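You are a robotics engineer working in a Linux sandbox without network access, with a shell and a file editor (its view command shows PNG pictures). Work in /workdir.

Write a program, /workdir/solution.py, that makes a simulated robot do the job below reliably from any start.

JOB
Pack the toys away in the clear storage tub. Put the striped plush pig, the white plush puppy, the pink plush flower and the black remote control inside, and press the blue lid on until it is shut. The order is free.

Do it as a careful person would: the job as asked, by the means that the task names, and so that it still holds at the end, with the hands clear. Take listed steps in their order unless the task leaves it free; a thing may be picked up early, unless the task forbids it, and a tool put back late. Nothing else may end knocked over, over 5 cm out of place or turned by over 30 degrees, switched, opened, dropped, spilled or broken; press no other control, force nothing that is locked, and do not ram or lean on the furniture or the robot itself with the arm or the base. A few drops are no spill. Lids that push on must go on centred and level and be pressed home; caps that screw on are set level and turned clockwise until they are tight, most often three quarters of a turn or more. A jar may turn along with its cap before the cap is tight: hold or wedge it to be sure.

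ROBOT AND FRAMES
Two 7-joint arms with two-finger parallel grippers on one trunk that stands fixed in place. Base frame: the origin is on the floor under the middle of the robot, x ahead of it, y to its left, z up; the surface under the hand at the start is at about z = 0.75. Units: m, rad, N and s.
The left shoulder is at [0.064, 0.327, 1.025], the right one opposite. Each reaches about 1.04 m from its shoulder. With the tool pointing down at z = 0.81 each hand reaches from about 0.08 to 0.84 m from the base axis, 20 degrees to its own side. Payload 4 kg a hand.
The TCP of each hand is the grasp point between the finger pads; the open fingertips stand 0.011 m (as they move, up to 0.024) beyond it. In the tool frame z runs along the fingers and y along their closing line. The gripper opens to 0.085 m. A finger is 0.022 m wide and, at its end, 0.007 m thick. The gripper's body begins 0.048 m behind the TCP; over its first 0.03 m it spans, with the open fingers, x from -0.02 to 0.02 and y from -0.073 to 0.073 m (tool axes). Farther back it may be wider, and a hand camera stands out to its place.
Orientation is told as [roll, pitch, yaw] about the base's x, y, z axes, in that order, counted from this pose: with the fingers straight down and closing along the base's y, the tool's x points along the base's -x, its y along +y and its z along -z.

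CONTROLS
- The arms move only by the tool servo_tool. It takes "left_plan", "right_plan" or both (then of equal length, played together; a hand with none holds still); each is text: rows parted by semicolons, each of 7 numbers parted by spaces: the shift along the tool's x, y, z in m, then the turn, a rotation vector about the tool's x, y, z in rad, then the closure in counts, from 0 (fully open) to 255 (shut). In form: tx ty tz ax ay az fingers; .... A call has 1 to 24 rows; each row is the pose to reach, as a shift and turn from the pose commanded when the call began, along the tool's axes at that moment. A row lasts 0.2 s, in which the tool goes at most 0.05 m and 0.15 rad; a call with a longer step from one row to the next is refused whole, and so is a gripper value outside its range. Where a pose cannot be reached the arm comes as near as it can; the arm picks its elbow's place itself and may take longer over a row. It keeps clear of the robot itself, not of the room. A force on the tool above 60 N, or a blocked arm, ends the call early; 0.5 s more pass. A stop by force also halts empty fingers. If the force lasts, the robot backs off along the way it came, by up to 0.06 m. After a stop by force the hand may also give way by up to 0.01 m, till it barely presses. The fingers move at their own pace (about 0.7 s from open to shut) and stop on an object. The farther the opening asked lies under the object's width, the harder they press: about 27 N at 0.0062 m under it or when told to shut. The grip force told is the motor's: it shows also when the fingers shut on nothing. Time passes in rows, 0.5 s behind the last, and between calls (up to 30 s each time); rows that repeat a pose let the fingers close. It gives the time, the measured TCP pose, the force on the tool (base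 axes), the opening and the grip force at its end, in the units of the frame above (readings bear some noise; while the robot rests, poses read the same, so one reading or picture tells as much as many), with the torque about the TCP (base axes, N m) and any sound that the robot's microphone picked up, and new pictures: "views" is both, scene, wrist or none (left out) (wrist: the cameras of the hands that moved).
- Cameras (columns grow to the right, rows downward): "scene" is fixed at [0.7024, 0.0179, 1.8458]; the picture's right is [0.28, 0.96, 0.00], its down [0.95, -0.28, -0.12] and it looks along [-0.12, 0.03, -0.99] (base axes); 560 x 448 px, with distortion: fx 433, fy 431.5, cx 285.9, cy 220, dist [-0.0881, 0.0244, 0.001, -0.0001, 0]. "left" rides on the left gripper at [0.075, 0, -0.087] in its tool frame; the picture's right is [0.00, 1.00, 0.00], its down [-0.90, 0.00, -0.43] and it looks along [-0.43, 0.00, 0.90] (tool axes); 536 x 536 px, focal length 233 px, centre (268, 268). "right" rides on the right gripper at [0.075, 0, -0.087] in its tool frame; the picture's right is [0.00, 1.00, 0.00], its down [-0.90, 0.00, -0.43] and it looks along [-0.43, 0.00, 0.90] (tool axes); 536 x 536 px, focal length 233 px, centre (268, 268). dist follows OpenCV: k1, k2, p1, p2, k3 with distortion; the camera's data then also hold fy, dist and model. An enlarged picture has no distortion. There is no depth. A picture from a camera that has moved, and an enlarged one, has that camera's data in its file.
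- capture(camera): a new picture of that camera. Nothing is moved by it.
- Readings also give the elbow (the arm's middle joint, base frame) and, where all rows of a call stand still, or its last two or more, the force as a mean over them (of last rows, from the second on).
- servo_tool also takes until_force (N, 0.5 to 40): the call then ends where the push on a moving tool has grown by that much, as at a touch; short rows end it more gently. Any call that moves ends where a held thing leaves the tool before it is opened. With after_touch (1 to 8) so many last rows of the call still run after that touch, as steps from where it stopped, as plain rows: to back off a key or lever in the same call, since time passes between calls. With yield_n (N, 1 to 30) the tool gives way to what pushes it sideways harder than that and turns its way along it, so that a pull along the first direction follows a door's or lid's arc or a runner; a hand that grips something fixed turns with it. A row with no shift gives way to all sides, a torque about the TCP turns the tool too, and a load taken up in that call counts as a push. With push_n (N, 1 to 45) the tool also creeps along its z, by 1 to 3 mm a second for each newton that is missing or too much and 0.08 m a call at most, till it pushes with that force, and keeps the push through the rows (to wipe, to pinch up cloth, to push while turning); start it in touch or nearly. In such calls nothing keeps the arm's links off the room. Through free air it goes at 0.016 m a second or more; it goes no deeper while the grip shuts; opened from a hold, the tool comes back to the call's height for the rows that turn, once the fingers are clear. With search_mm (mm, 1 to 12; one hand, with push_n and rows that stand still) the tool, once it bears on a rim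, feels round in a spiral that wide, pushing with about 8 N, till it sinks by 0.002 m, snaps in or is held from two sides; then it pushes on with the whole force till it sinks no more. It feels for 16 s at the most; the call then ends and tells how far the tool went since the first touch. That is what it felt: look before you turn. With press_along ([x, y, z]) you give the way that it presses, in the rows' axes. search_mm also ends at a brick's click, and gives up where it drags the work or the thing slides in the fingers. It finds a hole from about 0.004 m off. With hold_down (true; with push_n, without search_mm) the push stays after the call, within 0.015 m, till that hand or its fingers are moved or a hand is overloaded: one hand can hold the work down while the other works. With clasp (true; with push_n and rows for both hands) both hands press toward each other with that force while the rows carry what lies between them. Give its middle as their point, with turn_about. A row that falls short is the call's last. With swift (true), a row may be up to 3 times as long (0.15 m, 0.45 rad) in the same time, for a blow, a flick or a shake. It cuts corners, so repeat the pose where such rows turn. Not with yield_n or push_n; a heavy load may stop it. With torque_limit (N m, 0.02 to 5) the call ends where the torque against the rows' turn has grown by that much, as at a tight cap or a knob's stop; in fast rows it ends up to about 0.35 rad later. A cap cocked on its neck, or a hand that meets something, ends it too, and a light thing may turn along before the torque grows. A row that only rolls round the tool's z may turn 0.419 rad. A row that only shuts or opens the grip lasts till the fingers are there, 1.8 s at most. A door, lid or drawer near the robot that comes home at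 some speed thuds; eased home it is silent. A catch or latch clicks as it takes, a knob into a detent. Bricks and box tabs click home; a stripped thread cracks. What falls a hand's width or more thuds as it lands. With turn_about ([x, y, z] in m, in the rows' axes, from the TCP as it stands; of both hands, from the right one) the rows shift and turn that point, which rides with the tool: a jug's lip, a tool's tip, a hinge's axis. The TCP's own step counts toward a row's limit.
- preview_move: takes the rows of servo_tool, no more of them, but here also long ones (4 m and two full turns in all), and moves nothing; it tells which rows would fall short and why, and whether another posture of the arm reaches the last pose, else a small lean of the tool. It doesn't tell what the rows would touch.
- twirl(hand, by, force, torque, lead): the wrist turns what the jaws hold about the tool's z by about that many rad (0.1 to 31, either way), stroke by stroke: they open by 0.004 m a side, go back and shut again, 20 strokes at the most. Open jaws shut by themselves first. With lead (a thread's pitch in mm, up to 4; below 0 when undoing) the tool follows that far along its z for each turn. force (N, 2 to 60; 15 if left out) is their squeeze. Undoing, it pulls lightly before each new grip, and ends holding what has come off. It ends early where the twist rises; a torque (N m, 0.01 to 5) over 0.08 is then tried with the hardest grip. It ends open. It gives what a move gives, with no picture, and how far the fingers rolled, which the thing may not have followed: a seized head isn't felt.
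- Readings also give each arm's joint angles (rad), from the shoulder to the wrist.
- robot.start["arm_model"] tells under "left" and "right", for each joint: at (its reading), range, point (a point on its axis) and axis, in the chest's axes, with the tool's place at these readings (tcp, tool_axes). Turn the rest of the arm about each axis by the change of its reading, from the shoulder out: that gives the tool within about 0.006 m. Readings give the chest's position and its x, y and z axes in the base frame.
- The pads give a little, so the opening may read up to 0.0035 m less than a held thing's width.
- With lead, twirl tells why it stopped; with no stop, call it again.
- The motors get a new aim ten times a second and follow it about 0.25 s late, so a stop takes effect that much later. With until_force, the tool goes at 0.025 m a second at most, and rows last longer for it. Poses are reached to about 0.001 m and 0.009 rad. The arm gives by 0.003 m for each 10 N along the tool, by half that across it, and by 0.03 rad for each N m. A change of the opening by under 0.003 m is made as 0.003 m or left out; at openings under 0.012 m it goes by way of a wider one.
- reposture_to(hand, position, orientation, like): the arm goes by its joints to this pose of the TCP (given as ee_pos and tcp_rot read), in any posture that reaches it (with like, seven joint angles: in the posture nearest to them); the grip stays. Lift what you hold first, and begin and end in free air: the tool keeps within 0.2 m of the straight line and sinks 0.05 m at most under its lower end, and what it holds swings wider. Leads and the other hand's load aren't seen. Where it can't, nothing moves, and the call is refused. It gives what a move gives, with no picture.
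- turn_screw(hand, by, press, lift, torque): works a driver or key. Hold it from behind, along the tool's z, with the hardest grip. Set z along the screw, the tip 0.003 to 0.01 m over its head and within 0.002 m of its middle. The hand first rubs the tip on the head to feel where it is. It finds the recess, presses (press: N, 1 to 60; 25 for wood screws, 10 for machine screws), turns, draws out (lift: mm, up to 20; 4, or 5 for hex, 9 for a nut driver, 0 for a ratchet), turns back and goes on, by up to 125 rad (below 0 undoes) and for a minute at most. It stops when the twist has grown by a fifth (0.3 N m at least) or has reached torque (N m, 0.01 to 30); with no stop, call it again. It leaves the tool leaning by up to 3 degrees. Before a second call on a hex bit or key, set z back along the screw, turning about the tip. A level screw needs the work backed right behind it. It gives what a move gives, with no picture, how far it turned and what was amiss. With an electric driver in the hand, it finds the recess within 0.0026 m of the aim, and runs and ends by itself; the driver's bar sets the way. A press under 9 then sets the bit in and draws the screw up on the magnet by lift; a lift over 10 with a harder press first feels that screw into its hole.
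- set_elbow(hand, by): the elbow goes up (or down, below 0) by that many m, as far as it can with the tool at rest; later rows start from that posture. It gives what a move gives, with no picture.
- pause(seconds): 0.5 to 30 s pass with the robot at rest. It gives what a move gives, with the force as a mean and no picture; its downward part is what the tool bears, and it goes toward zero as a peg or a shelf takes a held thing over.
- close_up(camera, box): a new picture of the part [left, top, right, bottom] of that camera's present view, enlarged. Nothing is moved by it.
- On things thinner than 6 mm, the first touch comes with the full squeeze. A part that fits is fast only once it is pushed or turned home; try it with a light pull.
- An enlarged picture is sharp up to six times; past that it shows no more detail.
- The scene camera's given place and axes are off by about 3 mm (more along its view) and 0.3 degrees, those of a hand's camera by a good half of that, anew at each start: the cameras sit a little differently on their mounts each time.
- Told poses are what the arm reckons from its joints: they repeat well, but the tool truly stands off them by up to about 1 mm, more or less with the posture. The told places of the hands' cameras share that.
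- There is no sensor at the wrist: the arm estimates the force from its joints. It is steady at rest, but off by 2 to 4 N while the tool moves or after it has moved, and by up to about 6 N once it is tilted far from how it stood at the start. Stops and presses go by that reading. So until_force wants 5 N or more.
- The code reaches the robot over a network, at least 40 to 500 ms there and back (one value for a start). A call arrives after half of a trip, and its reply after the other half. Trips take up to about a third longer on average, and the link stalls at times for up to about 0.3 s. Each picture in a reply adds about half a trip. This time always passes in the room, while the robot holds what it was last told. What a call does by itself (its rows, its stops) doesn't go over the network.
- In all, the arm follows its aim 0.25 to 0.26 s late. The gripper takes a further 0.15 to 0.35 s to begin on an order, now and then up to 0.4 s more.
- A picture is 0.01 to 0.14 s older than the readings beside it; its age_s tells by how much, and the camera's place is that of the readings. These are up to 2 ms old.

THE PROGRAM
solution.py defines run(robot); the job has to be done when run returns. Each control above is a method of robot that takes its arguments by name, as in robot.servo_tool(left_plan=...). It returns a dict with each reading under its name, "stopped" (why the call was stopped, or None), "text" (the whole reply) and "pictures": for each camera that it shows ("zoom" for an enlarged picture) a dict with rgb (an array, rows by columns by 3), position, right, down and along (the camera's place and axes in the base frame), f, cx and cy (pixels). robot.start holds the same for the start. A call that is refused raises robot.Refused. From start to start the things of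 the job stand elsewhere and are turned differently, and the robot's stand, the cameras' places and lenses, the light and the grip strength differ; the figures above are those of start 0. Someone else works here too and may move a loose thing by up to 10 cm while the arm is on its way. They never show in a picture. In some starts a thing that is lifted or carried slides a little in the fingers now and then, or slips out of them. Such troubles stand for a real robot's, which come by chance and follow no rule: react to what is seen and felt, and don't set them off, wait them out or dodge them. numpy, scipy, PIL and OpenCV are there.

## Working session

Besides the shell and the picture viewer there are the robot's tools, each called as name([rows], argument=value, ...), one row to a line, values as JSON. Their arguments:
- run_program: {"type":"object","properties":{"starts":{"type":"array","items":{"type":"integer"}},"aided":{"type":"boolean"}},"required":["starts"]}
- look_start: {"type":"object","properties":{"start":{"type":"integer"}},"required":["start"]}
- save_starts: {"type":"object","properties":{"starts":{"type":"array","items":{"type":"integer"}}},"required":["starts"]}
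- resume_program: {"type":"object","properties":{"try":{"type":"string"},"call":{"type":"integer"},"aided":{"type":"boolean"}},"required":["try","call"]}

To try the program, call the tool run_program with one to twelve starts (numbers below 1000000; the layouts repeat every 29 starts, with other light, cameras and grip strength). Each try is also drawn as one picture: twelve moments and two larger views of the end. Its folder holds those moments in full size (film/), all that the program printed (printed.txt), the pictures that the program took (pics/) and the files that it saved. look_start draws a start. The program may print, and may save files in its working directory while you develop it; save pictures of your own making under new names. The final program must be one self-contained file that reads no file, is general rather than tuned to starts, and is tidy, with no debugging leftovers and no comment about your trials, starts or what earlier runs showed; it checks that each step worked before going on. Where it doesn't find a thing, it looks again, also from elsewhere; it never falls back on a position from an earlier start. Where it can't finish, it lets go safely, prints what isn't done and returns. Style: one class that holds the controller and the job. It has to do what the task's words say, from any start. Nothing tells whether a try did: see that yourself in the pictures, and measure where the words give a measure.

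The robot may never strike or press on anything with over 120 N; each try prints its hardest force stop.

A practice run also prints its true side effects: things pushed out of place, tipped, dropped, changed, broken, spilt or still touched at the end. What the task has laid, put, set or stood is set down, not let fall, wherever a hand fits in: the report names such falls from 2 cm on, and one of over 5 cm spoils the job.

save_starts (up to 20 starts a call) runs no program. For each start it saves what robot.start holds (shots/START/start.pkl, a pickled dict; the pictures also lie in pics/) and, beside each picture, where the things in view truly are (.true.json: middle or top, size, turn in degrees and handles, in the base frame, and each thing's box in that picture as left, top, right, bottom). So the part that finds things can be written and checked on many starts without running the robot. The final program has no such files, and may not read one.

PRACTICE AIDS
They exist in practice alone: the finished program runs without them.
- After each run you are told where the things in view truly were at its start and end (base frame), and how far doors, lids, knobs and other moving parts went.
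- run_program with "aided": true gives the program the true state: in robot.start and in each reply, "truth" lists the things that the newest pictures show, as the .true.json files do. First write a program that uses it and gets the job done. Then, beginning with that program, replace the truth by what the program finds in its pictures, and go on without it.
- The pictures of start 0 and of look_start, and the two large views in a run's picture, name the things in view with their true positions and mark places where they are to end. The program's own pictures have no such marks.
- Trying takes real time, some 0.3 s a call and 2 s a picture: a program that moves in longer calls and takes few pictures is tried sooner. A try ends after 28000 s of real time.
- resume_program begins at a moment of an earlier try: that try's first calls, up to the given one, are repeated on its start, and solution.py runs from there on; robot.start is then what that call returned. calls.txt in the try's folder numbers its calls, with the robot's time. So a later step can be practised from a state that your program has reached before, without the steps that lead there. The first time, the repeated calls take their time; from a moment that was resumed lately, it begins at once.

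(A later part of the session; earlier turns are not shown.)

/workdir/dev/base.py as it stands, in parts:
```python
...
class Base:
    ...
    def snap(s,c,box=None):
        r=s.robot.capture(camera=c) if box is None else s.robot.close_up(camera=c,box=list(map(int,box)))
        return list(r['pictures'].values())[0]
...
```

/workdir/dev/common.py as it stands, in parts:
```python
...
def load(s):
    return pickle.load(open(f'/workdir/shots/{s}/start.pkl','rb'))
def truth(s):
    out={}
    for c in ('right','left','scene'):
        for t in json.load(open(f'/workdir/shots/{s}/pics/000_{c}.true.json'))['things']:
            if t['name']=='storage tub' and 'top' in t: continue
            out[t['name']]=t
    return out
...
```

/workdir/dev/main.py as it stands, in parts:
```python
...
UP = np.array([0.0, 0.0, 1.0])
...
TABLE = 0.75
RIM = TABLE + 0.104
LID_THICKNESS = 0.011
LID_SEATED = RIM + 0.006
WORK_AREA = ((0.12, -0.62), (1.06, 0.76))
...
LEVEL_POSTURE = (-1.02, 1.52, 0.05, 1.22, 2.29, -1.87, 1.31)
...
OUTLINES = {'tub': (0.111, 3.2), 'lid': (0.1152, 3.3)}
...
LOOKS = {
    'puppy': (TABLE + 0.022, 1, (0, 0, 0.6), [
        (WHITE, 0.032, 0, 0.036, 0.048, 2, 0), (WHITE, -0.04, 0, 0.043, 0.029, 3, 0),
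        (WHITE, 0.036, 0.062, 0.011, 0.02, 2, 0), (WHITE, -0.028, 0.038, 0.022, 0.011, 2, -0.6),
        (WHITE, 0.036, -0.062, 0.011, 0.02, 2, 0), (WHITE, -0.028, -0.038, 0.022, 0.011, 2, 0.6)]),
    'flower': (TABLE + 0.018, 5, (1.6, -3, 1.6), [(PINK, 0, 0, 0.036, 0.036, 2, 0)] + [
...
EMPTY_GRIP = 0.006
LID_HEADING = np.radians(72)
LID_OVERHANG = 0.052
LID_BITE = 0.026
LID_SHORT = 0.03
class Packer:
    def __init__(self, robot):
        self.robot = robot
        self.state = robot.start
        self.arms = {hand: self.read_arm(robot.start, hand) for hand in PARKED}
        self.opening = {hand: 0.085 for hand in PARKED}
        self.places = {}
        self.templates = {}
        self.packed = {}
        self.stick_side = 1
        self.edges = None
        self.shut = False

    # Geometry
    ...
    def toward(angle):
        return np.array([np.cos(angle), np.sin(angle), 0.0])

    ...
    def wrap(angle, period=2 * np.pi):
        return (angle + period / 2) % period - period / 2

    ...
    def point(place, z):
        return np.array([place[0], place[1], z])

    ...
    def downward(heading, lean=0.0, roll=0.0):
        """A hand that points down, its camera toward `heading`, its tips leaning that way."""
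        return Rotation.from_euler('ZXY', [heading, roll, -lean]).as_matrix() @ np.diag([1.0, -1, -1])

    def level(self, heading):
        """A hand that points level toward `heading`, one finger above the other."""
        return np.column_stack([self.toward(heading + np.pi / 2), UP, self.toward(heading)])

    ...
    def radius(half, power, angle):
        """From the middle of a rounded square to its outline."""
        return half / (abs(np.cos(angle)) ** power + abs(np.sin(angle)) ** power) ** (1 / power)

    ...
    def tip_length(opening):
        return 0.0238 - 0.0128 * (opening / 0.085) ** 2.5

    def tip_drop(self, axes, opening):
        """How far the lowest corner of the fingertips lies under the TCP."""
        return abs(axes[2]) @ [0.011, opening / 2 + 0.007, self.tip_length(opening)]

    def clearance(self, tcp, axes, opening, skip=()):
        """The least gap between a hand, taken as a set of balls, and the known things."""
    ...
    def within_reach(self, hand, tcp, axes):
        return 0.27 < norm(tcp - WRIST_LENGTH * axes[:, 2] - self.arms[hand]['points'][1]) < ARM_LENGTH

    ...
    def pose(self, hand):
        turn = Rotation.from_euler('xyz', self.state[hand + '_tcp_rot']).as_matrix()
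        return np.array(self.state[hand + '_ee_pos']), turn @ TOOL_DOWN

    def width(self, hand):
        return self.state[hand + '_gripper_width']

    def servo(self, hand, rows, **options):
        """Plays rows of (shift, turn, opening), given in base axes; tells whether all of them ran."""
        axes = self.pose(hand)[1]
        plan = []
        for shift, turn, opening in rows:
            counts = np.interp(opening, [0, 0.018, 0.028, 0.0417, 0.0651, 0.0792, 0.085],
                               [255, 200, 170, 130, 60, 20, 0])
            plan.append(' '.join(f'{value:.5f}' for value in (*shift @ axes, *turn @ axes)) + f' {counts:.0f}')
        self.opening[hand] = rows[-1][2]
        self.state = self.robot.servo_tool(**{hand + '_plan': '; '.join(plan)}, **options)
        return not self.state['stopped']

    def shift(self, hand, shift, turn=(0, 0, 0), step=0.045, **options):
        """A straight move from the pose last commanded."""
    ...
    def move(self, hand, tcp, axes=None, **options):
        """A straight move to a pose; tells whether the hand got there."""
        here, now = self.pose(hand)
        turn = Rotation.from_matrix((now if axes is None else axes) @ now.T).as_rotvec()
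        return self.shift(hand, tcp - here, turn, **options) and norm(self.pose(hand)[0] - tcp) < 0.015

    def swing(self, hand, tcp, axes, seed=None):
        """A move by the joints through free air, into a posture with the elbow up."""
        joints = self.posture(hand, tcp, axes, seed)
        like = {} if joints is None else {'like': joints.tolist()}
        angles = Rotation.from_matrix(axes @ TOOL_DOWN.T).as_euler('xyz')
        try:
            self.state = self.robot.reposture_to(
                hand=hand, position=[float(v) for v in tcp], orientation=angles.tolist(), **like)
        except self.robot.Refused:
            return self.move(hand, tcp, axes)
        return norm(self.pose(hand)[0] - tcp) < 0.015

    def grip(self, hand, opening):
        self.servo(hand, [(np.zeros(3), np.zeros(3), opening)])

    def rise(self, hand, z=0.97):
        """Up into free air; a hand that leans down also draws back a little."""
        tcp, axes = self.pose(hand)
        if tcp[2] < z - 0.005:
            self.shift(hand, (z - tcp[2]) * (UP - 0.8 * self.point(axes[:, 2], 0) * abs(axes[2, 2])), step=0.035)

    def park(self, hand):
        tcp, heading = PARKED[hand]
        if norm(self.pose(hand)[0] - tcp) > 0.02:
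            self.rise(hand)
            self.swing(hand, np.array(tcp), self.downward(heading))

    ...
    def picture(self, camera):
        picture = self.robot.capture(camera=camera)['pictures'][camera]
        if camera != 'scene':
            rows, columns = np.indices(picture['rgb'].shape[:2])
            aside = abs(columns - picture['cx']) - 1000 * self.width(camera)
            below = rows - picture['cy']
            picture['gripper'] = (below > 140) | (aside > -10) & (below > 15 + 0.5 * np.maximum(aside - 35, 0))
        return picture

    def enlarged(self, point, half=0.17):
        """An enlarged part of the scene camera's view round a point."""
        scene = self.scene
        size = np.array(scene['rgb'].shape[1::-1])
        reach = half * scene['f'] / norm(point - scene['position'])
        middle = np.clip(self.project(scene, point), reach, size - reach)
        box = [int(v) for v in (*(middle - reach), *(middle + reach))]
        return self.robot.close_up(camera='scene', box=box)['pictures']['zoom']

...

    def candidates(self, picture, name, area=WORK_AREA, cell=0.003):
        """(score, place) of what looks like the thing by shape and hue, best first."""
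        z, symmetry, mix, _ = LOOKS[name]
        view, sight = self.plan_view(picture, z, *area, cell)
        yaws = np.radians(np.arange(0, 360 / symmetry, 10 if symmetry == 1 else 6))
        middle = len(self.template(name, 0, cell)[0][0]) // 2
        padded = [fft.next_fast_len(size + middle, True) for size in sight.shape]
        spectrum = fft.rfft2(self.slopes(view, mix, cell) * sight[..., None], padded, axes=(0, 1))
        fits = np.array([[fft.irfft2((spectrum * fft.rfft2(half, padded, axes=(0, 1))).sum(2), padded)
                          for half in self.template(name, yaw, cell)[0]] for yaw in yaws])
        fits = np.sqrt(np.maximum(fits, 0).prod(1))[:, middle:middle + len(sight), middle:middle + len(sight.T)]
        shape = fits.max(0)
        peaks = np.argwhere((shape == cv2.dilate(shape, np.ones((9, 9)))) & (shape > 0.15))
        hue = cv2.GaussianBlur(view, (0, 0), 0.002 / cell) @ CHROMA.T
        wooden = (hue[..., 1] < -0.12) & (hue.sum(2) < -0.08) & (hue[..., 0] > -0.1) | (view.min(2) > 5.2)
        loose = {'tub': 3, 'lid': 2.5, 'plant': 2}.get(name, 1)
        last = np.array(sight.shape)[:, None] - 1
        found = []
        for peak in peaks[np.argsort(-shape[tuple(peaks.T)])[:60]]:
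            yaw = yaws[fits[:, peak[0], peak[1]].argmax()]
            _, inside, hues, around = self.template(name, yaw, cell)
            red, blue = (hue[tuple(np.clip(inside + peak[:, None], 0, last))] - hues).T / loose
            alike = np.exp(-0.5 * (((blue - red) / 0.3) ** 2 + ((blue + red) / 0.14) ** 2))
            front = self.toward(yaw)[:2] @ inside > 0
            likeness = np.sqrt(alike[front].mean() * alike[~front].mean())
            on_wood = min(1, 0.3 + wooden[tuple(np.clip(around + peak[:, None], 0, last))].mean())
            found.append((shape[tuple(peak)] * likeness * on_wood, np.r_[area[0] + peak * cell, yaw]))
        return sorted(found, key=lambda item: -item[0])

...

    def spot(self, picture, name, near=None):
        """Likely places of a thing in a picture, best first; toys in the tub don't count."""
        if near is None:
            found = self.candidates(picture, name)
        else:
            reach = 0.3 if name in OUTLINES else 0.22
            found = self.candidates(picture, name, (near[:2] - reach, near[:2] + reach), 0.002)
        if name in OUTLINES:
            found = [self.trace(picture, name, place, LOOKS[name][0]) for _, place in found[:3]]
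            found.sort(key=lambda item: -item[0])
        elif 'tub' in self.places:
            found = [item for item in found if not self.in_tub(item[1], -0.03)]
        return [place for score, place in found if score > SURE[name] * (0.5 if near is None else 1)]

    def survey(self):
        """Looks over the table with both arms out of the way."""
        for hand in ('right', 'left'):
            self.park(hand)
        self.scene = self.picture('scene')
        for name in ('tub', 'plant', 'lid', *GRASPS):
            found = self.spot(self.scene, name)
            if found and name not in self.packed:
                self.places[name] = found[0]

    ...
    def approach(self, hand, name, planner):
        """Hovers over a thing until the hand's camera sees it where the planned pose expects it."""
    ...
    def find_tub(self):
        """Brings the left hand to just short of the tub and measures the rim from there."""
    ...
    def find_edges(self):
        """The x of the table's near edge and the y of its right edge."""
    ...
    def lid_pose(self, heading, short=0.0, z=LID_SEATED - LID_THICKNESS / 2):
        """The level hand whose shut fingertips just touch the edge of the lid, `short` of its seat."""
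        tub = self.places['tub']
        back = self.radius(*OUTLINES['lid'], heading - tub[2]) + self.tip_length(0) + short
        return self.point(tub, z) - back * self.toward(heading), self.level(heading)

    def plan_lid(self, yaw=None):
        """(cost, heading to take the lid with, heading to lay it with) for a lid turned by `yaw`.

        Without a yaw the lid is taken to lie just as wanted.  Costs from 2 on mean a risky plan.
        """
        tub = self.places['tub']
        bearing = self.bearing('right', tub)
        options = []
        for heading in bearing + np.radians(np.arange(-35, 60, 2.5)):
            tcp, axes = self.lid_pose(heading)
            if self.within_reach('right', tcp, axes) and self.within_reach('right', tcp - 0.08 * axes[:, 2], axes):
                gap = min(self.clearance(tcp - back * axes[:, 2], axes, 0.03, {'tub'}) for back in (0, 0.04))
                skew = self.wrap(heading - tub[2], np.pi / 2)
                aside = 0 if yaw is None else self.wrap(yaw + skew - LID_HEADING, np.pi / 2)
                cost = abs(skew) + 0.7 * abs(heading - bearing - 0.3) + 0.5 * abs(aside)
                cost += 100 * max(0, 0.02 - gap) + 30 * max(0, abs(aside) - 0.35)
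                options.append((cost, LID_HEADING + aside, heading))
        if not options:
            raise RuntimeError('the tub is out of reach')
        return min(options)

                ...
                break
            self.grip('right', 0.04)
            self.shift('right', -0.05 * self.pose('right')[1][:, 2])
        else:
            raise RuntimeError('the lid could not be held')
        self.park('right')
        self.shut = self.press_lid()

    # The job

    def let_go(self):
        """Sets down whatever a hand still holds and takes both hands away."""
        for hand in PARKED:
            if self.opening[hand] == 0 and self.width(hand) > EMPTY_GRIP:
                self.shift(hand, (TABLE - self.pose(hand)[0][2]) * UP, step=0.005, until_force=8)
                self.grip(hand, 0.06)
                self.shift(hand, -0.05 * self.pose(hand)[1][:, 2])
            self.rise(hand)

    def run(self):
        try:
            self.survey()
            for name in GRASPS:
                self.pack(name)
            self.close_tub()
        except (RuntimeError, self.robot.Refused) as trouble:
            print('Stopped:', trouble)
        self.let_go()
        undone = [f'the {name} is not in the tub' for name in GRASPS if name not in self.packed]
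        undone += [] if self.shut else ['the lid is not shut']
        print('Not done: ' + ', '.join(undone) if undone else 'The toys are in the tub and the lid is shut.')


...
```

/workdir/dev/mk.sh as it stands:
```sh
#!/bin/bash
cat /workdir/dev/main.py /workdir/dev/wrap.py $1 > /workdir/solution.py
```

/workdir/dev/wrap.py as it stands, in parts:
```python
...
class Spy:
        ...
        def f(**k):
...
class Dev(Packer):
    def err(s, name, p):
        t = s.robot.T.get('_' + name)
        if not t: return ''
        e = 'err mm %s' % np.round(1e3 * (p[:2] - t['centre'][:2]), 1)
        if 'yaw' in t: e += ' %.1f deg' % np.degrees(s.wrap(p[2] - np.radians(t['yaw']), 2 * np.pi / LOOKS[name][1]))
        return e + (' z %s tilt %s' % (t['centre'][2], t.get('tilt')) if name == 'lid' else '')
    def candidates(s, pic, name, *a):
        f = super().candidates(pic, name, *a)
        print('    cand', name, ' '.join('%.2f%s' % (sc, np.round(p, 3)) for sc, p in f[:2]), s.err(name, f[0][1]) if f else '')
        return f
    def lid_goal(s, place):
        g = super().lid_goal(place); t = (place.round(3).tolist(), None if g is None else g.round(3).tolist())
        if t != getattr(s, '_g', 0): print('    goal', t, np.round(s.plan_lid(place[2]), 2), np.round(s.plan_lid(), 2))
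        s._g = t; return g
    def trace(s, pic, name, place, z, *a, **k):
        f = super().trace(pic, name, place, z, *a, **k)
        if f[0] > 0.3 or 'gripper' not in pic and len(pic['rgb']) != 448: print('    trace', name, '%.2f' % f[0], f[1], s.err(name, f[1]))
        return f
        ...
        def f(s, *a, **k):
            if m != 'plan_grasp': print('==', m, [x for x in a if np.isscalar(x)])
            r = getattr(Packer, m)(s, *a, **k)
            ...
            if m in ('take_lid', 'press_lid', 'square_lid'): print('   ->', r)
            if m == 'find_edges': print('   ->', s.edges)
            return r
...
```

```bash
cd /workdir; cp dev/main.py dev/main_v1.py; python3 - <<'E'
s=open('dev/main.py').read()
a=s.index("    def plan_lid(self, yaw=None):"); b=s.index("    # The job")
new='''    def plan_lid(self, yaw):
        """For a lid turned by `yaw`: the heading to take it with, and the one to lay it with."""
        tub = self.places['tub']
        bearing = self.bearing('right', tub)
        options = []
        for heading in bearing + np.radians(np.arange(-35, 60, 2.5)):
            tcp, axes = self.lid_pose(heading)
            if all(self.within_reach('right', tcp - back * axes[:, 2], axes) for back in (0, 0.08)):
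                gap = min(self.clearance(tcp - back * axes[:, 2], axes, 0.03, {'tub'}) for back in (0, 0.04))
                skew = self.wrap(heading - tub[2], np.pi / 2)
                aside = self.wrap(yaw + skew - LID_HEADING, np.pi / 2)
                cost = abs(skew) + 0.7 * abs(heading - bearing - 0.3) + 0.5 * abs(aside)
                cost += 100 * max(0, 0.02 - gap) + (abs(aside) > LID_LEEWAY)
                options.append((cost, LID_HEADING + aside, heading))
        if not options:
            raise RuntimeError('the tub is out of reach')
        return min(options)[1:]

    def plan_take(self, yaw):
        """The heading to take the lid with, and how far it must first be turned on the table."""
        aside = self.plan_lid(yaw)[0] - LID_HEADING
        return (LID_HEADING + aside / 2, -aside) if abs(aside) > LID_LEEWAY else (LID_HEADING + aside, 0)

    def plan_touch(self, hand, place, z):
        """The pose that sets the shut fingertips on a point, as upright as the arm's reach allows."""
        for lean in np.arange(0.1, 0.9, 0.1):
            axes = self.downward(self.bearing(hand, place), lean)
            tcp = self.point(place, z + self.tip_drop(axes, 0)) - self.tip_length(0) * self.point(axes[:, 2], 0)
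            if self.within_reach(hand, tcp + 0.02 * self.toward(self.bearing(hand, place)), axes):
                return tcp, axes
        return None

    def push_down(self, hand, force):
        """The options that make a call push straight down with this force."""
        return {'push_n': force, 'press_along': list(-self.pose(hand)[1][2])}

    def drag_lid(self):
        """Slides the lid until it stands out over the table's right edge."""
        for _ in range(6):
            self.grip('right', 0.085)
            tcp, axes = self.approach(
                'right', 'lid', lambda name, place: self.plan_touch('right', place, TABLE + LID_THICKNESS))
            place = self.places['lid']
            take = self.plan_take(place[2])[0]
            inward = (self.radius(*OUTLINES['lid'], take - place[2]) - LID_OVERHANG) * np.sin(take)
            way = self.point(self.edges + [0.13, inward] - place[:2], 0)
            if abs(way[0]) < 0.03 and -0.008 < way[1] < 0.012:
                return
            self.grip('right', 0)
            self.move('right', tcp + 0.012 * UP, axes)
            self.shift('right', -0.025 * UP, step=0.003, until_force=6)
            self.servo('right', [(np.zeros(3), np.zeros(3), 0)] * 4, **self.push_down('right', 12))
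            self.shift('right', way, step=0.018, **self.push_down('right', 12))
            self.shift('right', 0.04 * UP)
            self.places['lid'] = place + way
        raise RuntimeError('the lid could not be slid to the edge')

    def take_lid(self):
        """Takes the lid by its faces at the table's edge, or turns it there; tells whether it is held."""
        place = self.places['lid']
        take, turn = self.plan_take(place[2])
        ahead, axes = self.toward(take), self.level(take)
        back = self.radius(*OUTLINES['lid'], take - place[2]) + self.tip_length(LID_THICKNESS) - LID_BITE
        tcp = self.point(place, TABLE + LID_THICKNESS / 2) - back * ahead
        self.opening['right'] = 0.04
        self.swing('right', tcp - 0.06 * ahead + 0.22 * UP, axes, LEVEL_POSTURE)
        self.move('right', tcp - 0.06 * ahead, axes)
        seen = self.watch('lid', place, LOOKS['lid'][0])
        if seen is not None and norm(seen[:2] - place[:2]) > 0.02:
            self.places['lid'] = seen
            return False
        self.move('right', tcp, axes, step=0.005, until_force=10)
        self.grip('right', 0)
        if turn:
            self.shift('right', np.zeros(3), turn * UP, turn_about=[0, 0, back])
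        elif self.holds('right'):
            self.shift('right', 0.03 * UP, step=0.015)
            if self.holds('right'):
                return True
        self.grip('right', 0.04)
        self.shift('right', -0.06 * self.pose('right')[1][:, 2], step=0.02)
        return False

    def lay_lid(self):
        """Carries the lid to the tub and lays it on the rim, a little short so the lower finger fits."""
        heading = self.plan_lid(self.places['lid'][2])[1]
        tcp, axes = self.lid_pose(heading, LID_SHORT - LID_BITE)
        way = [(self.pose('right')[0] + [0.03, 0.1, 0.12], None),
               (np.array([0.55, -0.25, 0.92]), self.level((heading + LID_HEADING) / 2)),
               (self.point(tcp, 0.92) - 0.15 * axes[:, 2], axes), (tcp + 0.05 * UP, axes)]
        for goal, turned in way:
            self.move('right', goal, turned)
            if not self.holds('right'):
                return False
        want = self.places['tub'] - LID_SHORT * axes[:, 2]
        for lift in (0.015, 0.002, 0.002):
            self.move('right', tcp + lift * UP, axes, step=0.015)
            if not self.holds('right'):
                return False
            lid = self.watch('lid', want, LID_SEATED - 0.002 + lift)
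            if lid is not None:
                spin = Rotation.from_rotvec(self.wrap(want[2] - lid[2], np.pi / 2) * UP)
                tcp = self.point(want, tcp[2]) + spin.apply(tcp - self.point(lid, tcp[2]))
                axes = spin.as_matrix() @ axes
        self.move('right', tcp, axes, step=0.005)
        self.grip('right', 0.03)
        self.shift('right', -(LID_BITE + 0.015) * axes[:, 2], step=0.01)
        return True

    def slide_lid(self):
        """Pushes the laid lid by its edge until it lies right over the rim."""
        tub, ahead = self.places['tub'], self.pose('right')[1][:, 2]
        heading = np.arctan2(ahead[1], ahead[0])
        self.grip('right', 0)
        self.move('right', *self.lid_pose(heading, 0.008), step=0.004, until_force=10)
        lid = self.watch('lid', tub, LID_SEATED)
        rest = 0.008 if lid is None else np.clip(self.point(tub - lid, 0) @ ahead, 0, 0.016)
        self.shift('right', rest * ahead, step=0.003, until_force=10)
        self.shift('right', -0.03 * ahead, step=0.015)
        self.rise('right')
        self.watch('lid', tub, LID_SEATED)

    def press_lid(self):
        """Presses the middle of the lid ever harder until it has snapped home."""
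        tcp, axes = self.plan_touch('left', self.places['tub'], LID_SEATED)
        self.opening['left'] = 0
        self.swing('left', tcp + 0.1 * UP - 0.03 * self.point(axes[:, 2], 0), axes)
        self.grip('left', 0)
        self.move('left', tcp + 0.02 * UP, axes)
        self.shift('left', -0.035 * UP, step=0.002, until_force=6)
        for force in (10, 16, 22, 28, 33):
            if force < 25 or not self.snapped:
                self.servo('left', [(np.zeros(3), np.zeros(3), 0)] * 6, **self.push_down('left', force))
        self.shift('left', 0.05 * UP)
        self.rise('left')

    def close_tub(self):
        self.find_tub()
        self.park('left')
        rim = self.watch('tub', self.places['tub'], RIM)
        if rim is not None:
            self.bias = self.point(self.places['tub'] - rim, 0)
            self.places['tub'] = rim + self.bias
        self.find_edges()
        for _ in range(6):
            self.drag_lid()
            if self.take_lid() and self.lay_lid():
                break
        else:
            raise RuntimeError('the lid could not be held')
        self.slide_lid()
        self.park('right')
        self.press_lid()

'''
s=s[:a]+new+s[b:]
s=s.replace("LID_OVERHANG = 0.052","LID_LEEWAY = np.radians(20)\nLID_OVERHANG = 0.052")
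s=s.replace("        self.shut = False\n","        self.bias = np.zeros(3)\n        self.snapped = False\n")
s=s.replace("[] if self.shut else","[] if self.snapped else")
s=s.replace('''    def servo(self, hand, rows''','''    def holds(self, hand):
        return self.opening[hand] == 0 and self.width(hand) > EMPTY_GRIP

    def call(self, control, **arguments):
        """Calls a control of the robot, and listens for the lid's snap."""
        reply = getattr(self.robot, control)(**arguments)
        self.snapped |= 'snap' in str(reply.get('heard'))
        return reply

    def servo(self, hand, rows''')
s=s.replace("self.robot.servo_tool(**{hand","self.call('servo_tool', **{hand")
s=s.replace("""self.robot.reposture_to(
                hand=hand,""","""self.call(
                'reposture_to', hand=hand,""")
s=s.replace("self.robot.capture(camera=camera)","self.call('capture', camera=camera)")
s=s.replace("self.robot.close_up(camera='scene', box=box)","self.call('close_up', camera='scene', box=box)")
s=s.replace("def enlarged(self, point, half=0.17):","def enlarged(self, point, half):")
s=s.replace('''    def candidates(self, picture, name, area=WORK_AREA, cell=0.003):
        """(score, place) of what looks like the thing by shape and hue, best first."""
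        z, symmetry, mix, _ = LOOKS[name]
''','''    def candidates(self, picture, name, z, area=WORK_AREA, cell=0.003):
        """(score, place) of what looks like the thing at height z by shape and hue, best first."""
        _, symmetry, mix, _ = LOOKS[name]
''')
s=s.replace('''    def spot(self, picture, name, near=None):
        """Likely places of a thing in a picture, best first; toys in the tub don't count."""
        if near is None:
            found = self.candidates(picture, name)
''','''    def spot(self, picture, name, near=None, z=None):
        """Likely places of a thing in a picture, best first; toys in the tub don't count."""
        z = z or LOOKS[name][0]
        if near is None:
            found = self.candidates(picture, name, z)
''')
s=s.replace("self.candidates(picture, name, (near[:2]","self.candidates(picture, name, z, (near[:2]")
s=s.replace("self.trace(picture, name, place, LOOKS[name][0]) for","self.trace(picture, name, place, z) for")
s=s.replace('''    def survey(self):''','''    def watch(self, name, near, z):
        """Where the scene camera sees the rim or the lid near a place, as the hands reckon; or None."""
        found = self.spot(self.enlarged(self.point(near, z), 0.19), name, near, z)
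        return found[0] + self.bias if found else None

    def survey(self):''')
s=s.replace("if self.opening[hand] == 0 and self.width(hand) > EMPTY_GRIP:","if self.holds(hand):")
open('dev/main.py','w').write(s)

w=open('dev/wrap.py').read()
a=w.index("    def lid_goal(s"); b=w.index("    def trace(s")
w=w[:a]+'''    def plan_take(s, yaw):
        r = super().plan_take(yaw); print('    take/turn', np.degrees(r).round(), 'lay', np.degrees(s.plan_lid(yaw)[1]).round(), 'bearing', np.degrees(s.bearing('right', s.places['tub'])).round()); return r
    def watch(s, name, near, z):
        r = super().watch(name, near, z); print('    watch', name, r, '' if r is None else s.err(name, r), 'tub', s.places['tub']); return r
'''+w[b:]
w=w.replace("if f[0] > 0.3 or 'gripper' not in pic and len(pic['rgb']) != 448: print","if f[0] > 0.35: print")
open('dev/wrap.py','w').write(w)
E
cat > dev/t7.py <<'E'
from common import *
import main, time, types
from main import *
np.set_printoptions(precision=3,suppress=True,linewidth=160)
for s in range(20):
    st=load(s); P=Packer(types.SimpleNamespace(start=st)); T=truth(s); f=np.array(T['plush flower']['centre'][:2]); t=T['storage tub']
    P.places={'tub':np.r_[t['centre'][:2],np.radians(t['yaw'])],'plant':np.r_[f+[-0.016,0.132],2.44]}
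    take,h=P.plan_lid(0.0)
    print(s,P.places['tub'],'take %.0f lay %.0f az %.0f skew %.0f gap %.3f'%(np.degrees(take),np.degrees(h),np.degrees(P.bearing('right',P.places['tub'])),np.degrees(P.wrap(h-P.places['tub'][2],np.pi/2)),P.clearance(*P.lid_pose(h),0.03,{'tub'})),np.degrees(P.plan_take(0.)))
E
cd dev; python3 t7.py; ./mk.sh
```

```text
0 [ 0.82   0.31  -1.571] take 95 lay 5 az 40 skew 5 gap 0.124 [ 83.684 -23.368]
1 [0.728 0.341 3.054] take 48 lay 43 az 45 skew -42 gap 0.024 [59.951 24.097]
2 [0.612 0.297 1.623] take 61 lay 64 az 49 skew -29 gap 0.026 [60.908  0.   ]
3 [0.677 0.37  1.204] take 75 lay 54 az 49 skew -15 gap 0.026 [74.809  0.   ]
4 [ 0.595  0.482 -1.134] take 89 lay 24 az 57 skew -1 gap 0.288 [89.425  0.   ]
5 [ 0.539  0.351 -2.618] take 90 lay 30 az 55 skew 0 gap 0.181 [90.229  0.   ]
6 [0.617 0.409 0.035] take 66 lay 68 az 53 skew -24 gap 0.023 [66.31  0.  ]
7 [0.589 0.372 0.489] take 90 lay 28 az 53 skew 0 gap 0.162 [90.334  0.   ]
8 [ 0.698  0.371 -2.688] take 89 lay 25 az 48 skew -1 gap 0.203 [89.401  0.   ]
9 [0.756 0.496 0.087] take 53 lay 58 az 50 skew -37 gap 0.023 [52.659  0.   ]
10 [0.792 0.284 0.087] take 78 lay 83 az 40 skew -12 gap 0.039 [77.673  0.   ]
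11 [0.61  0.368 1.431] take 60 lay 52 az 52 skew -30 gap 0.027 [60.094  0.   ]
12 [ 0.636  0.429 -2.862] take 57 lay 73 az 53 skew -33 gap 0.024 [57.097  0.   ]
13 [0.643 0.338 1.972] take 91 lay 24 az 49 skew 1 gap 0.152 [91.209  0.   ]
14 [ 0.681  0.457 -0.07 ] take 74 lay 70 az 52 skew -16 gap 0.021 [73.523  0.   ]
15 [ 0.528  0.325 -0.279] take 88 lay 72 az 55 skew -2 gap 0.031 [88.315  0.   ]
16 [ 0.702  0.309 -3.002] take 92 lay 10 az 45 skew 2 gap 0.180 [ 82.102 -20.203]
17 [0.685 0.509 2.583] take 91 lay 59 az 54 skew 1 gap 0.068 [90.6  0. ]
18 [ 0.61   0.406 -1.117] take 90 lay 26 az 54 skew 0 gap 0.215 [90.005  0.   ]
19 [0.563 0.36  2.443] take 89 lay 49 az 54 skew -1 gap 0.163 [89.252  0.   ]
```

run_program(starts=[1,2,3,4], aided=true)

```text
start 1: the program ran to its end; ended at 259 s after 118 calls; force stops 0; side effects: none; picture: runs/035_start1/film.png
truly, at the start (base frame, m): remote control middle [0.48, 0.247, 0.761], turned 73.0 degrees; storage tub top [0.728, 0.341, 0.753], turned 175.0 degrees; striped plush pig middle [0.45, -0.104, 0.776]; storage tub middle [0.728, 0.341, 0.802], turned 175.0 degrees; plush puppy middle [0.79, 0.081, 0.768]; plush flower middle [0.642, -0.049, 0.768]; drive stick middle [0.489, 0.29, 0.787], turned to -0.0 degrees (shut 0.0, open 25.0); artificial plant middle [0.633, 0.084, 0.781], turned -129.0 degrees
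truly, at the end (base frame, m): remote control middle [0.722, 0.296, 0.764], turned -7.0 degrees; striped plush pig middle [0.699, 0.295, 0.802]; storage tub middle [0.729, 0.342, 0.802], turned 175.0 degrees; plush puppy middle [0.748, 0.35, 0.799]; plush flower middle [0.724, 0.369, 0.77]; tub lid middle [0.727, 0.343, 0.854], turned -93.0 degrees; drive stick middle [0.767, 0.295, 0.79], turned to 0.1 degrees (shut 0.0, open 25.0); front wheels middle [0.9, 0.496, 0.781], turned to 6.0 degrees (shut 0.0, open 360.0); cover screw middle [0.9, 0.517, 0.79], turned -90.0 degrees; battery cover middle [0.9, 0.544, 0.794], turned -90.0 degrees; radio car middle [0.9, 0.548, 0.773], turned -90.0 degrees; artificial plant middle [0.633, 0.084, 0.781], turned -129.0 degrees; rear wheels middle [0.9, 0.599, 0.788], turned to 0.0 degrees (shut 0.0, open 360.0)
truly, parts that move: drive stick turns from 0 (shut) to 25 (open) degrees: -0 at the start, -0.3 to 0.1 on the way, 0.1 at the end; light button slides from 0 (shut) to 3 (open) mm: -0 at the start, -0 to -0 on the way, -0 at the end; front wheels turns from 0 (shut) to 360 (open) degrees: 6 at the start, 6 to 6 on the way, 6 at the end; rear wheels turns from 0 (shut) to 360 (open) degrees: 0 at the start, 0 to 0 on the way, 0 at the end; clear pencil case lid turns from 0 (shut) to 115 (open) degrees: -0 at the start, -0 to -0 on the way, -0 at the end; blue pencil case lid turns from 0 (shut) to 115 (open) degrees: -0 at the start, -0 to -0 on the way, -0 at the end; pink box lid turns from 0 (shut) to 115 (open) degrees: -0 at the start, -0 to -0 on the way, -0 at the end
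 0.2044, 0.8523] w 0.0 F [4.9, 2.5, -0.4]  
[103] 228s servo r [0.6116, 0.2274, 0.855] w 0.0 F [2.7, 0.6, -1.2]  
    ~ lid [0.705, 0.323, 0.859] -> [0.722, 0.339, 0.857] yaw -93.0 tilt 2 top None
[104] close_up {'camera': 'scene', 'box': [341, 225, 507, 391]} 
    cand lid 0.63[0.724 0.332 0.   ] 0.15[0.762 0.326 1.466] err mm [ 1.9 -7.2] 3.0 deg z 0.857 tilt 2
    trace lid 0.69 [ 0.7234  0.3312 -0.0452] err mm [ 1.4 -7.8] 0.4 deg z 0.857 tilt 2
    trace lid 0.69 [0.7234 0.3312 1.5257] err mm [ 1.4 -7.8] 0.4 deg z 0.857 tilt 2
    watch lid [0.7229 0.3388 1.5257] err mm [ 0.9 -0.2] 0.4 deg z 0.857 tilt 2 tub [0.7279 0.3418 1.4887]
[105] 229s servo r [0.6157, 0.2307, 0.8542] w 0.0 F [1.8, 1.1, -1.1]  
    ~ lid [0.722, 0.339, 0.857] -> [0.726, 0.343, 0.854] yaw -93.0 tilt 0 top None
[106] 230s servo r [0.5949, 0.2094, 0.8558] w 0.0 F [2.3, 3.3, -1.4]  
[107] 232s servo r [0.5944, 0.2093, 0.9691] w 0.0 F [1.9, 1.8, 2.0]  
[108] close_up {'camera': 'scene', 'box': [341, 225, 507, 391]} 
    cand lid 0.63[0.726 0.334 0.   ] 0.16[0.76  0.33  1.466] err mm [-0.1 -9.2] 3.0 deg z 0.854 tilt 0
    trace lid 0.71 [ 0.7272  0.3339 -0.0525] err mm [ 1.2 -9.1] -0.0 deg z 0.854 tilt 0
    trace lid 0.71 [0.7272 0.3339 1.5183] err mm [ 1.2 -9.1] -0.0 deg z 0.854 tilt 0
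    trace lid 0.71 [0.7272 0.3341 1.5183] err mm [ 1.2 -8.9] -0.0 deg z 0.854 tilt 0
    watch lid [ 0.7267  0.3416 -0.0525] err mm [ 0.7 -1.4] -0.0 deg z 0.854 tilt 0 tub [0.7279 0.3418 1.4887]
[109] 241s repos r [0.1997, -0.6498, 1.1005] w 0.0 F [0.2, 0.3, 0.4] [-1.1, 0.1, 0.1, 1.6, -0.0, 1.5, -0.0] 
== press_lid []
[110] 245s repos l [0.7224, 0.3412, 0.9851] w 0.0616 F [0.3, 0.2, -1.9] [-0.0, 0.9, -0.0, 0.7, 0.0, 1.4, 0.0] 
[111] 246s servo l [0.7224, 0.3413, 0.9851] w 0.0 F [0.6, 0.1, -2.0]  
[112] 248s servo l [0.7251, 0.3423, 0.9049] w 0.0 F [-0.3, -1.4, -1.4]  
[113] 251s servo l [0.7252, 0.3422, 0.8856] w 0.0 F [0.0, -0.6, 1.1]  ['heard: snap', "stopped in row 13 (left hand): the force on the tool changed by as much as was asked; the commanded pose now lies on the row's line, as far "]
[114] 253s servo l [0.7252, 0.3422, 0.8856] w 0.0 F [-3.3, -0.6, 10.5]  
[115] 255s servo l [0.7254, 0.3422, 0.8855] w 0.0 F [-5.3, -0.4, 16.8]  
[116] 256s servo l [0.7263, 0.3422, 0.8855] w 0.0 F [-5.8, -0.4, 22.5]  
[117] 258s servo l [0.7255, 0.3422, 0.9172] w 0.0 F [0.1, -0.3, -0.3]  
[118] 259s servo l [0.7218, 0.3421, 0.9705] w 0.0 F [0.4, 1.8, 0.8]  
   -> None
The toys are in the tub and the lid is shut.

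start 2: the program ran to its end; ended at 307 s after 130 calls; force stops 0; side effects: none; picture: runs/035_start2/film.png
truly, at the start (base frame, m): remote control middle [0.396, 0.365, 0.761], turned -2.0 degrees; storage tub top [0.612, 0.297, 0.753], turned 93.0 degrees; striped plush pig middle [0.45, -0.104, 0.776]; storage tub middle [0.612, 0.297, 0.802], turned 93.0 degrees; plush puppy middle [0.79, 0.081, 0.768]; plush flower middle [0.642, -0.049, 0.768]; drive stick middle [0.44, 0.367, 0.787], turned to -0.0 degrees (shut 0.0, open 25.0); light button middle [0.359, 0.348, 0.764], slid to -0.0 (shut 0.0, open 0.003); artificial plant middle [0.633, 0.084, 0.781], turned -129.0 degrees
truly, at the end (base frame, m): remote control middle [0.615, 0.247, 0.764], turned 3.0 degrees; striped plush pig middle [0.589, 0.244, 0.802]; storage tub middle [0.613, 0.297, 0.802], turned 93.0 degrees; plush puppy middle [0.631, 0.307, 0.8]; plush flower middle [0.608, 0.322, 0.77]; tub lid middle [0.613, 0.296, 0.854], turned -87.0 degrees; drive stick middle [0.659, 0.253, 0.79], turned to 0.0 degrees (shut 0.0, open 25.0); artificial plant middle [0.633, 0.084, 0.781], turned -129.0 degrees; front wheels middle [0.9, 0.496, 0.781], turned to 6.0 degrees (shut 0.0, open 360.0); battery cover middle [0.9, 0.544, 0.794], turned -90.0 degrees; radio car middle [0.9, 0.548, 0.773], turned -90.0 degrees
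truly, parts that move: drive stick turns from 0 (shut) to 25 (open) degrees: -0 at the start, -0.2 to 0.1 on the way, 0 at the end; light button slides from 0 (shut) to 3 (open) mm: -0 at the start, -0 to -0 on the way, -0 at the end; front wheels turns from 0 (shut) to 360 (open) degrees: 6 at the start, 6 to 6 on the way, 6 at the end; rear wheels turns from 0 (shut) to 360 (open) degrees: 0 at the start, 0 to 0 on the way, 0 at the end; clear pencil case lid turns from 0 (shut) to 115 (open) degrees: -0 at the start, -0 to -0 on the way, -0 at the end; blue pencil case lid turns from 0 (shut) to 115 (open) degrees: -0 at the start, -0 to -0 on the way, -0 at the end; pink box lid turns from 0 (shut) to 115 (open) degrees: -0 at the start, -0 to -0 on the way, -0 at the end
ervo r [0.5255, 0.1213, 0.8492] w 0.0304 F [1.6, 1.7, 2.7]  
== slide_lid []
[114] 268s servo r [0.5255, 0.1217, 0.8492] w 0.0 F [1.5, 1.7, 2.7]  
[115] 271s servo r [0.5403, 0.1525, 0.855] w 0.0 F [0.5, -0.9, 0.4]  
    ~ lid [0.599, 0.268, 0.859] -> [0.608, 0.287, 0.858] yaw -87.0 tilt 2 top None
[116] close_up {'camera': 'scene', 'box': [333, 143, 451, 261]} 
    cand lid 0.65[0.604 0.279 0.   ] 0.13[0.606 0.333 1.466] err mm [-4.1 -8. ] -3.0 deg z 0.858 tilt 2
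    trace lid 0.72 [0.6049 0.2791 0.0485] err mm [-3.1 -7.9] -0.2 deg z 0.858 tilt 2
    trace lid 0.69 [0.6049 0.2795 1.6107] err mm [-3.1 -7.5] -0.7 deg z 0.858 tilt 2
    watch lid [0.6056 0.2852 0.0485] err mm [-2.4 -1.8] -0.2 deg z 0.858 tilt 2 tub [0.6099 0.295  0.0555]
[117] 274s servo r [0.5453, 0.1625, 0.8545] w 0.0 F [-1.1, -0.7, 0.5]  
    ~ lid [0.608, 0.287, 0.858] -> [0.612, 0.296, 0.854] yaw -87.0 tilt 0 top None
[118] 275s servo r [0.5319, 0.1346, 0.8549] w 0.0 F [2.8, 1.5, 0.1]  
[119] 277s servo r [0.532, 0.1347, 0.97] w 0.0 F [1.0, -0.3, 0.3]  
[120] close_up {'camera': 'scene', 'box': [333, 143, 451, 261]} 
    cand lid 0.66[0.608 0.287 0.   ] 0.13[0.61  0.343 1.466] err mm [-4.1 -9. ] -3.0 deg z 0.854 tilt 0
    trace lid 0.75 [0.6089 0.2863 0.0516] err mm [-3.1 -9.7] -0.0 deg z 0.854 tilt 0
    trace lid 0.66 [0.6089 0.2867 1.6204] err mm [-3.1 -9.3] -0.2 deg z 0.854 tilt 0
    watch lid [0.6097 0.2924 0.0516] err mm [-2.3 -3.6] -0.0 deg z 0.854 tilt 0 tub [0.6099 0.295  0.0555]
[121] 286s repos r [0.1997, -0.6503, 1.1] w 0.0 F [1.3, 0.5, -0.1] [-1.1, 0.1, 0.1, 1.6, -0.0, 1.5, -0.0] 
== press_lid []
[122] 291s repos l [0.6046, 0.2953, 0.9845] w 0.0608 F [0.1, 0.4, -0.6] [0.0, 0.5, -0.0, 1.3, 0.0, 1.2, -0.0] 
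[123] 292s servo l [0.6046, 0.2956, 0.9847] w 0.0 F [0.1, 0.3, -0.6]  
[124] 294s servo l [0.6075, 0.2949, 0.9052] w 0.0 F [-1.3, 0.3, 1.3]  
[125] 298s servo l [0.6073, 0.295, 0.8845] w 0.0 F [0.0, 0.6, 0.9]  ['heard: snap', "stopped in row 14 (left hand): the force on the tool changed by as much as was asked; the commanded pose now lies on the row's line, as far "]
[126] 300s servo l [0.6076, 0.295, 0.8844] w 0.0 F [-2.7, 0.8, 9.8]  
[127] 302s servo l [0.6078, 0.2949, 0.8843] w 0.0 F [-4.4, 1.1, 15.9]  
[128] 304s servo l [0.6083, 0.295, 0.8843] w 0.0 F [-4.9, 0.7, 21.7]  
[129] 305s servo l [0.6072, 0.2948, 0.9198] w 0.0 F [-0.9, 0.4, 0.8]  
[130] 307s servo l [0.6039, 0.2954, 0.9695] w 0.0 F [0.1, 0.3, -1.4]  
   -> None
The toys are in the tub and the lid is shut.

start 3: the program ran to its end; ended at 279 s after 131 calls; force stops 0; side effects: plant was pushed out of place; tub/cap is still touched; picture: runs/035_start3/film.png
truly, at the start (base frame, m): remote control middle [0.352, -0.008, 0.761], turned -169.0 degrees; storage tub top [0.677, 0.37, 0.753], turned 69.0 degrees; striped plush pig middle [0.45, -0.104, 0.776]; storage tub middle [0.677, 0.37, 0.802], turned 69.0 degrees; plush puppy middle [0.79, 0.081, 0.768]; plush flower middle [0.642, -0.049, 0.768]; drive stick middle [0.31, -0.02, 0.787], turned to -0.0 degrees (shut 0.0, open 25.0)
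truly, at the end (base frame, m): remote control middle [0.657, 0.314, 0.764], turned 157.0 degrees; storage tub top [0.678, 0.37, 0.753], turned 69.0 degrees; striped plush pig middle [0.713, 0.333, 0.79]; storage tub middle [0.678, 0.37, 0.802], turned 69.0 degrees; plush puppy middle [0.693, 0.398, 0.802]; plush flower middle [0.689, 0.412, 0.77]; tub lid middle [0.295, -0.584, 1.05], turned -162.0 degrees; drive stick middle [0.615, 0.328, 0.79], turned to -0.0 degrees (shut 0.0, open 25.0); front wheels middle [0.9, 0.496, 0.781], turned to 6.0 degrees (shut 0.0, open 360.0); battery cover middle [0.9, 0.544, 0.794], turned -90.0 degrees; radio car middle [0.9, 0.548, 0.773], turned -90.0 degrees; rear wheels middle [0.9, 0.599, 0.788], turned to 0.0 degrees (shut 0.0, open 360.0)
truly, parts that move: drive stick turns from 0 (shut) to 25 (open) degrees: -0 at the start, -0.2 to -0 on the way, -0 at the end; light button slides from 0 (shut) to 3 (open) mm: -0 at the start, -0 to -0 on the way, -0 at the end; front wheels turns from 0 (shut) to 360 (open) degrees: 6 at the start, 6 to 6 on the way, 6 at the end; rear wheels turns from 0 (shut) to 360 (open) degrees: 0 at the start, 0 to 0 on the way, 0 at the end; clear pencil case lid turns from 0 (shut) to 115 (open) degrees: -0 at the start, -0 to -0 on the way, -0 at the end; blue pencil case lid turns from 0 (shut) to 115 (open) degrees: -0 at the start, -0 to -0 on the way, -0 at the end; pink box lid turns from 0 (shut) to 115 (open) degrees: -0 at the start, -0 to -0 on the way, -0 at the end
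 N', 'stops so far: 7']
[124] 266s servo l [0.6766, 0.3701, 0.8692] w 0.0 F [0.4, -0.6, -1.5]  ['hardest press of base, trunk or arm so far: 68 N', 'stops so far: 7']
[125] 268s servo l [0.6767, 0.3694, 0.8424] w 0.0 F [-0.1, -0.4, 1.0]  ['hardest press of base, trunk or arm so far: 68 N', 'stops so far: 7']
    ~ puppy [0.695, 0.381, 0.811] -> [0.694, 0.38, 0.806] yaw None tilt None top 0.843
[126] 270s servo l [0.6768, 0.3691, 0.8162] w 0.0 F [0.0, -0.1, 2.8]  ['hardest press of base, trunk or arm so far: 68 N', 'stops so far: 7']
    ~ remote [0.664, 0.328, 0.764] -> [0.66, 0.318, 0.764] yaw 152.0 tilt 0 top None
    ~ pig [0.693, 0.329, 0.802] -> [0.696, 0.322, 0.8] yaw None tilt None top 0.83
    ~ puppy [0.694, 0.38, 0.806] -> [0.694, 0.386, 0.798] yaw None tilt None top 0.832
    ~ flower [0.689, 0.396, 0.771] -> [0.69, 0.408, 0.768] yaw None tilt None top 0.785
[127] 272s servo l [0.6773, 0.3687, 0.7884] w 0.0 F [-0.9, -1.3, 5.0]  ['hardest press of base, trunk or arm so far: 68 N', 'stops so far: 7']
    ~ pig [0.696, 0.322, 0.8] -> [0.701, 0.327, 0.793] yaw None tilt None top 0.822
    ~ puppy [0.694, 0.386, 0.798] -> [0.686, 0.39, 0.795] yaw None tilt None top 0.834
    ~ flower [0.69, 0.408, 0.768] -> [0.691, 0.419, 0.768] yaw None tilt None top 0.787
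[128] 274s servo l [0.6789, 0.369, 0.7773] w 0.0 F [-8.0, -1.7, 27.5]  ['hardest press of base, trunk or arm so far: 68 N', 'stops so far: 7']
    ~ pig [0.701, 0.327, 0.793] -> [0.704, 0.327, 0.788] yaw None tilt None top 0.817
    ~ puppy [0.686, 0.39, 0.795] -> [0.687, 0.391, 0.789] yaw None tilt None top 0.83
[129] 276s servo l [0.6793, 0.369, 0.7772] w 0.0 F [-9.9, -1.8, 33.3]  ['hardest press of base, trunk or arm so far: 68 N', 'stops so far: 7']
[130] 277s servo l [0.6766, 0.3701, 0.8048] w 0.0 F [0.5, -1.0, 0.3]  ['hardest press of base, trunk or arm so far: 68 N', 'stops so far: 7']
    ~ remote [0.66, 0.318, 0.764] -> [0.657, 0.314, 0.764] yaw 157.0 tilt 0 top None
    ~ pig [0.704, 0.327, 0.788] -> [0.712, 0.331, 0.79] yaw None tilt None top 0.83
    ~ puppy [0.687, 0.391, 0.789] -> [0.688, 0.398, 0.798] yaw None tilt None top 0.834
[131] 279s servo l [0.6638, 0.3696, 0.9699] w 0.0 F [0.6, 0.2, -2.3]  ['hardest press of base, trunk or arm so far: 68 N', 'stops so far: 7']
    ~ puppy [0.688, 0.398, 0.798] -> [0.693, 0.398, 0.801] yaw None tilt None top 0.828
    ~ flower [0.691, 0.419, 0.768] -> [0.689, 0.412, 0.77] yaw None tilt None top 0.789
   -> None
Not done: the lid is not shut

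start 4: the program ran to its end; ended at 246 s after 87 calls; force stops 0; side effects: none; picture: runs/035_start4/film.png
truly, at the start (base frame, m): remote control middle [0.353, 0.207, 0.761], turned -168.0 degrees; storage tub top [0.595, 0.482, 0.753], turned -65.0 degrees; striped plush pig middle [0.45, -0.104, 0.776]; storage tub middle [0.595, 0.482, 0.802], turned -65.0 degrees; plush puppy middle [0.79, 0.081, 0.768]; plush flower middle [0.642, -0.049, 0.768]; drive stick middle [0.311, 0.194, 0.787], turned to -0.0 degrees (shut 0.0, open 25.0)
truly, at the end (base frame, m): remote control middle [0.615, 0.444, 0.764], turned -156.0 degrees; striped plush pig middle [0.634, 0.464, 0.802]; storage tub middle [0.595, 0.483, 0.802], turned -66.0 degrees; plush puppy middle [0.57, -0.009, 0.768]; plush flower middle [0.58, 0.508, 0.771]; artificial plant middle [0.633, 0.084, 0.781], turned -129.0 degrees; drive stick middle [0.576, 0.422, 0.79], turned to 0.0 degrees (shut 0.0, open 25.0)
truly, parts that move: drive stick turns from 0 (shut) to 25 (open) degrees: -0 at the start, -0.1 to 0.1 on the way, 0 at the end; light button slides from 0 (shut) to 3 (open) mm: -0 at the start, -0 to -0 on the way, -0 at the end; front wheels turns from 0 (shut) to 360 (open) degrees: 6 at the start, 6 to 6 on the way, 6 at the end; rear wheels turns from 0 (shut) to 360 (open) degrees: 0 at the start, 0 to 0 on the way, 0 at the end; test button slides from 0 (shut) to 3 (open) mm: -0 at the start, -0 to -0 on the way, -0 at the end; tester spring slides from 0 (shut) to 3 (open) mm: -0 at the start, -0 to -0 on the way, -0 at the end; clear pencil case lid turns from 0 (shut) to 115 (open) degrees: -0 at the start, -0 to -0 on the way, -0 at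 the end; blue pencil case lid turns from 0 (shut) to 115 (open) degrees: -0 at the start, -0 to -0 on the way, -0 at the end
[1.4, -0.9, 0.1] [0.1, -0.1, -0.1, 1.8, -0.0, 1.0, 0.0] 
[74] capture {'camera': 'right'} 
    cand tub 0.30[ 0.486 -0.155  1.152] 0.27[ 0.408 -0.131  0.   ] err mm [-109. -638.] 42.0 deg
[75] 207s repos r [0.1998, -0.6505, 1.1] w 0.0851 F [-0.2, -1.5, 0.7] [-1.1, 0.1, 0.0, 1.6, -0.0, 1.5, -0.0] 
[76] 211s repos l [0.3858, -0.0359, 0.9999] w 0.0145 F [-1.4, -1.3, 1.6] [0.8, 0.2, -0.0, 1.9, 0.0, 0.6, 0.0] 
    ~ puppy [0.477, 0.446, 0.993] -> [0.41, -0.068, 0.994] yaw None tilt None top 1.024
[77] capture {'camera': 'left'} 
    cand tub 0.24[ 0.428 -0.11   0.942] 0.22[ 0.422 -0.158  0.942] err mm [-167.3 -592.5] 30.0 deg
    trace tub 0.39 [ 0.4273 -0.1149  1.0544] err mm [-167.7 -597.9] 36.4 deg
[78] 215s repos l [0.5506, 0.0004, 1.119] w 0.0145 F [0.4, -1.3, -0.4] [0.6, 0.3, 0.0, 1.3, -0.0, 1.1, 0.0] 
    ~ puppy [0.41, -0.068, 0.994] -> [0.582, -0.025, 1.113] yaw None tilt None top 1.142
[79] capture {'camera': 'left'} 
    cand tub 0.18[0.75  0.052 1.047] 0.18[ 0.672 -0.074  0.942] err mm [ 155. -431.] 36.0 deg
[80] 222s repos l [0.2003, 0.6994, 1.0998] w 0.0145 F [1.6, -1.2, 0.2] [-1.2, 0.2, 0.0, 1.5, -0.0, 1.5, 0.0] 
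    ~ puppy [0.582, -0.025, 1.113] -> [0.216, 0.73, 1.077] yaw None tilt None top 1.111
[81] 227s repos l [0.5434, 0.0153, 0.9996] w 0.0145 F [-0.1, -1.5, 1.0] [0.6, 0.4, -0.0, 1.6, 0.0, 0.7, 0.0] 
    ~ puppy [0.216, 0.73, 1.077] -> [0.576, -0.01, 0.993] yaw None tilt None top 1.023
[82] capture {'camera': 'left'} 
    cand tub 0.19[ 0.607 -0.032  1.466] 0.19[ 0.605 -0.018  0.105] err mm [  12.3 -515. ] -30.0 deg
    trace tub 0.37 [ 0.6082 -0.0329  1.4845] err mm [  13.2 -515.9] -28.9 deg
Stopped: the tub was not found
[83] 234s servo l [0.5435, 0.0155, 0.88] w 0.0145 F [-0.7, -2.7, 2.2]  
    ~ puppy [0.576, -0.01, 0.993] -> [0.576, -0.009, 0.874] yaw None tilt None top 0.903
[84] 240s servo l [0.545, 0.0148, 0.7771] w 0.0147 F [0.1, -1.0, 3.5]  ["stopped in row 23 (left hand): the force on the tool changed by as much as was asked; the commanded pose now lies on the row's line, as far "]
    ~ puppy [0.576, -0.009, 0.874] -> [0.577, -0.01, 0.771] yaw None tilt None top 0.8
[85] 242s servo l [0.5447, 0.0154, 0.7762] w 0.0605 F [-0.9, -0.8, 1.4]  
[86] 243s servo l [0.5263, 0.028, 0.8215] w 0.0605 F [-0.2, -2.4, 1.3]  
    ~ puppy [0.577, -0.01, 0.771] -> [0.57, -0.009, 0.768] yaw None tilt None top 0.794
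[87] 245s servo l [0.4865, 0.0535, 0.9697] w 0.0605 F [-0.4, -2.2, 0.4]  
Not done: the puppy is not in the tub, the lid is not shut
```

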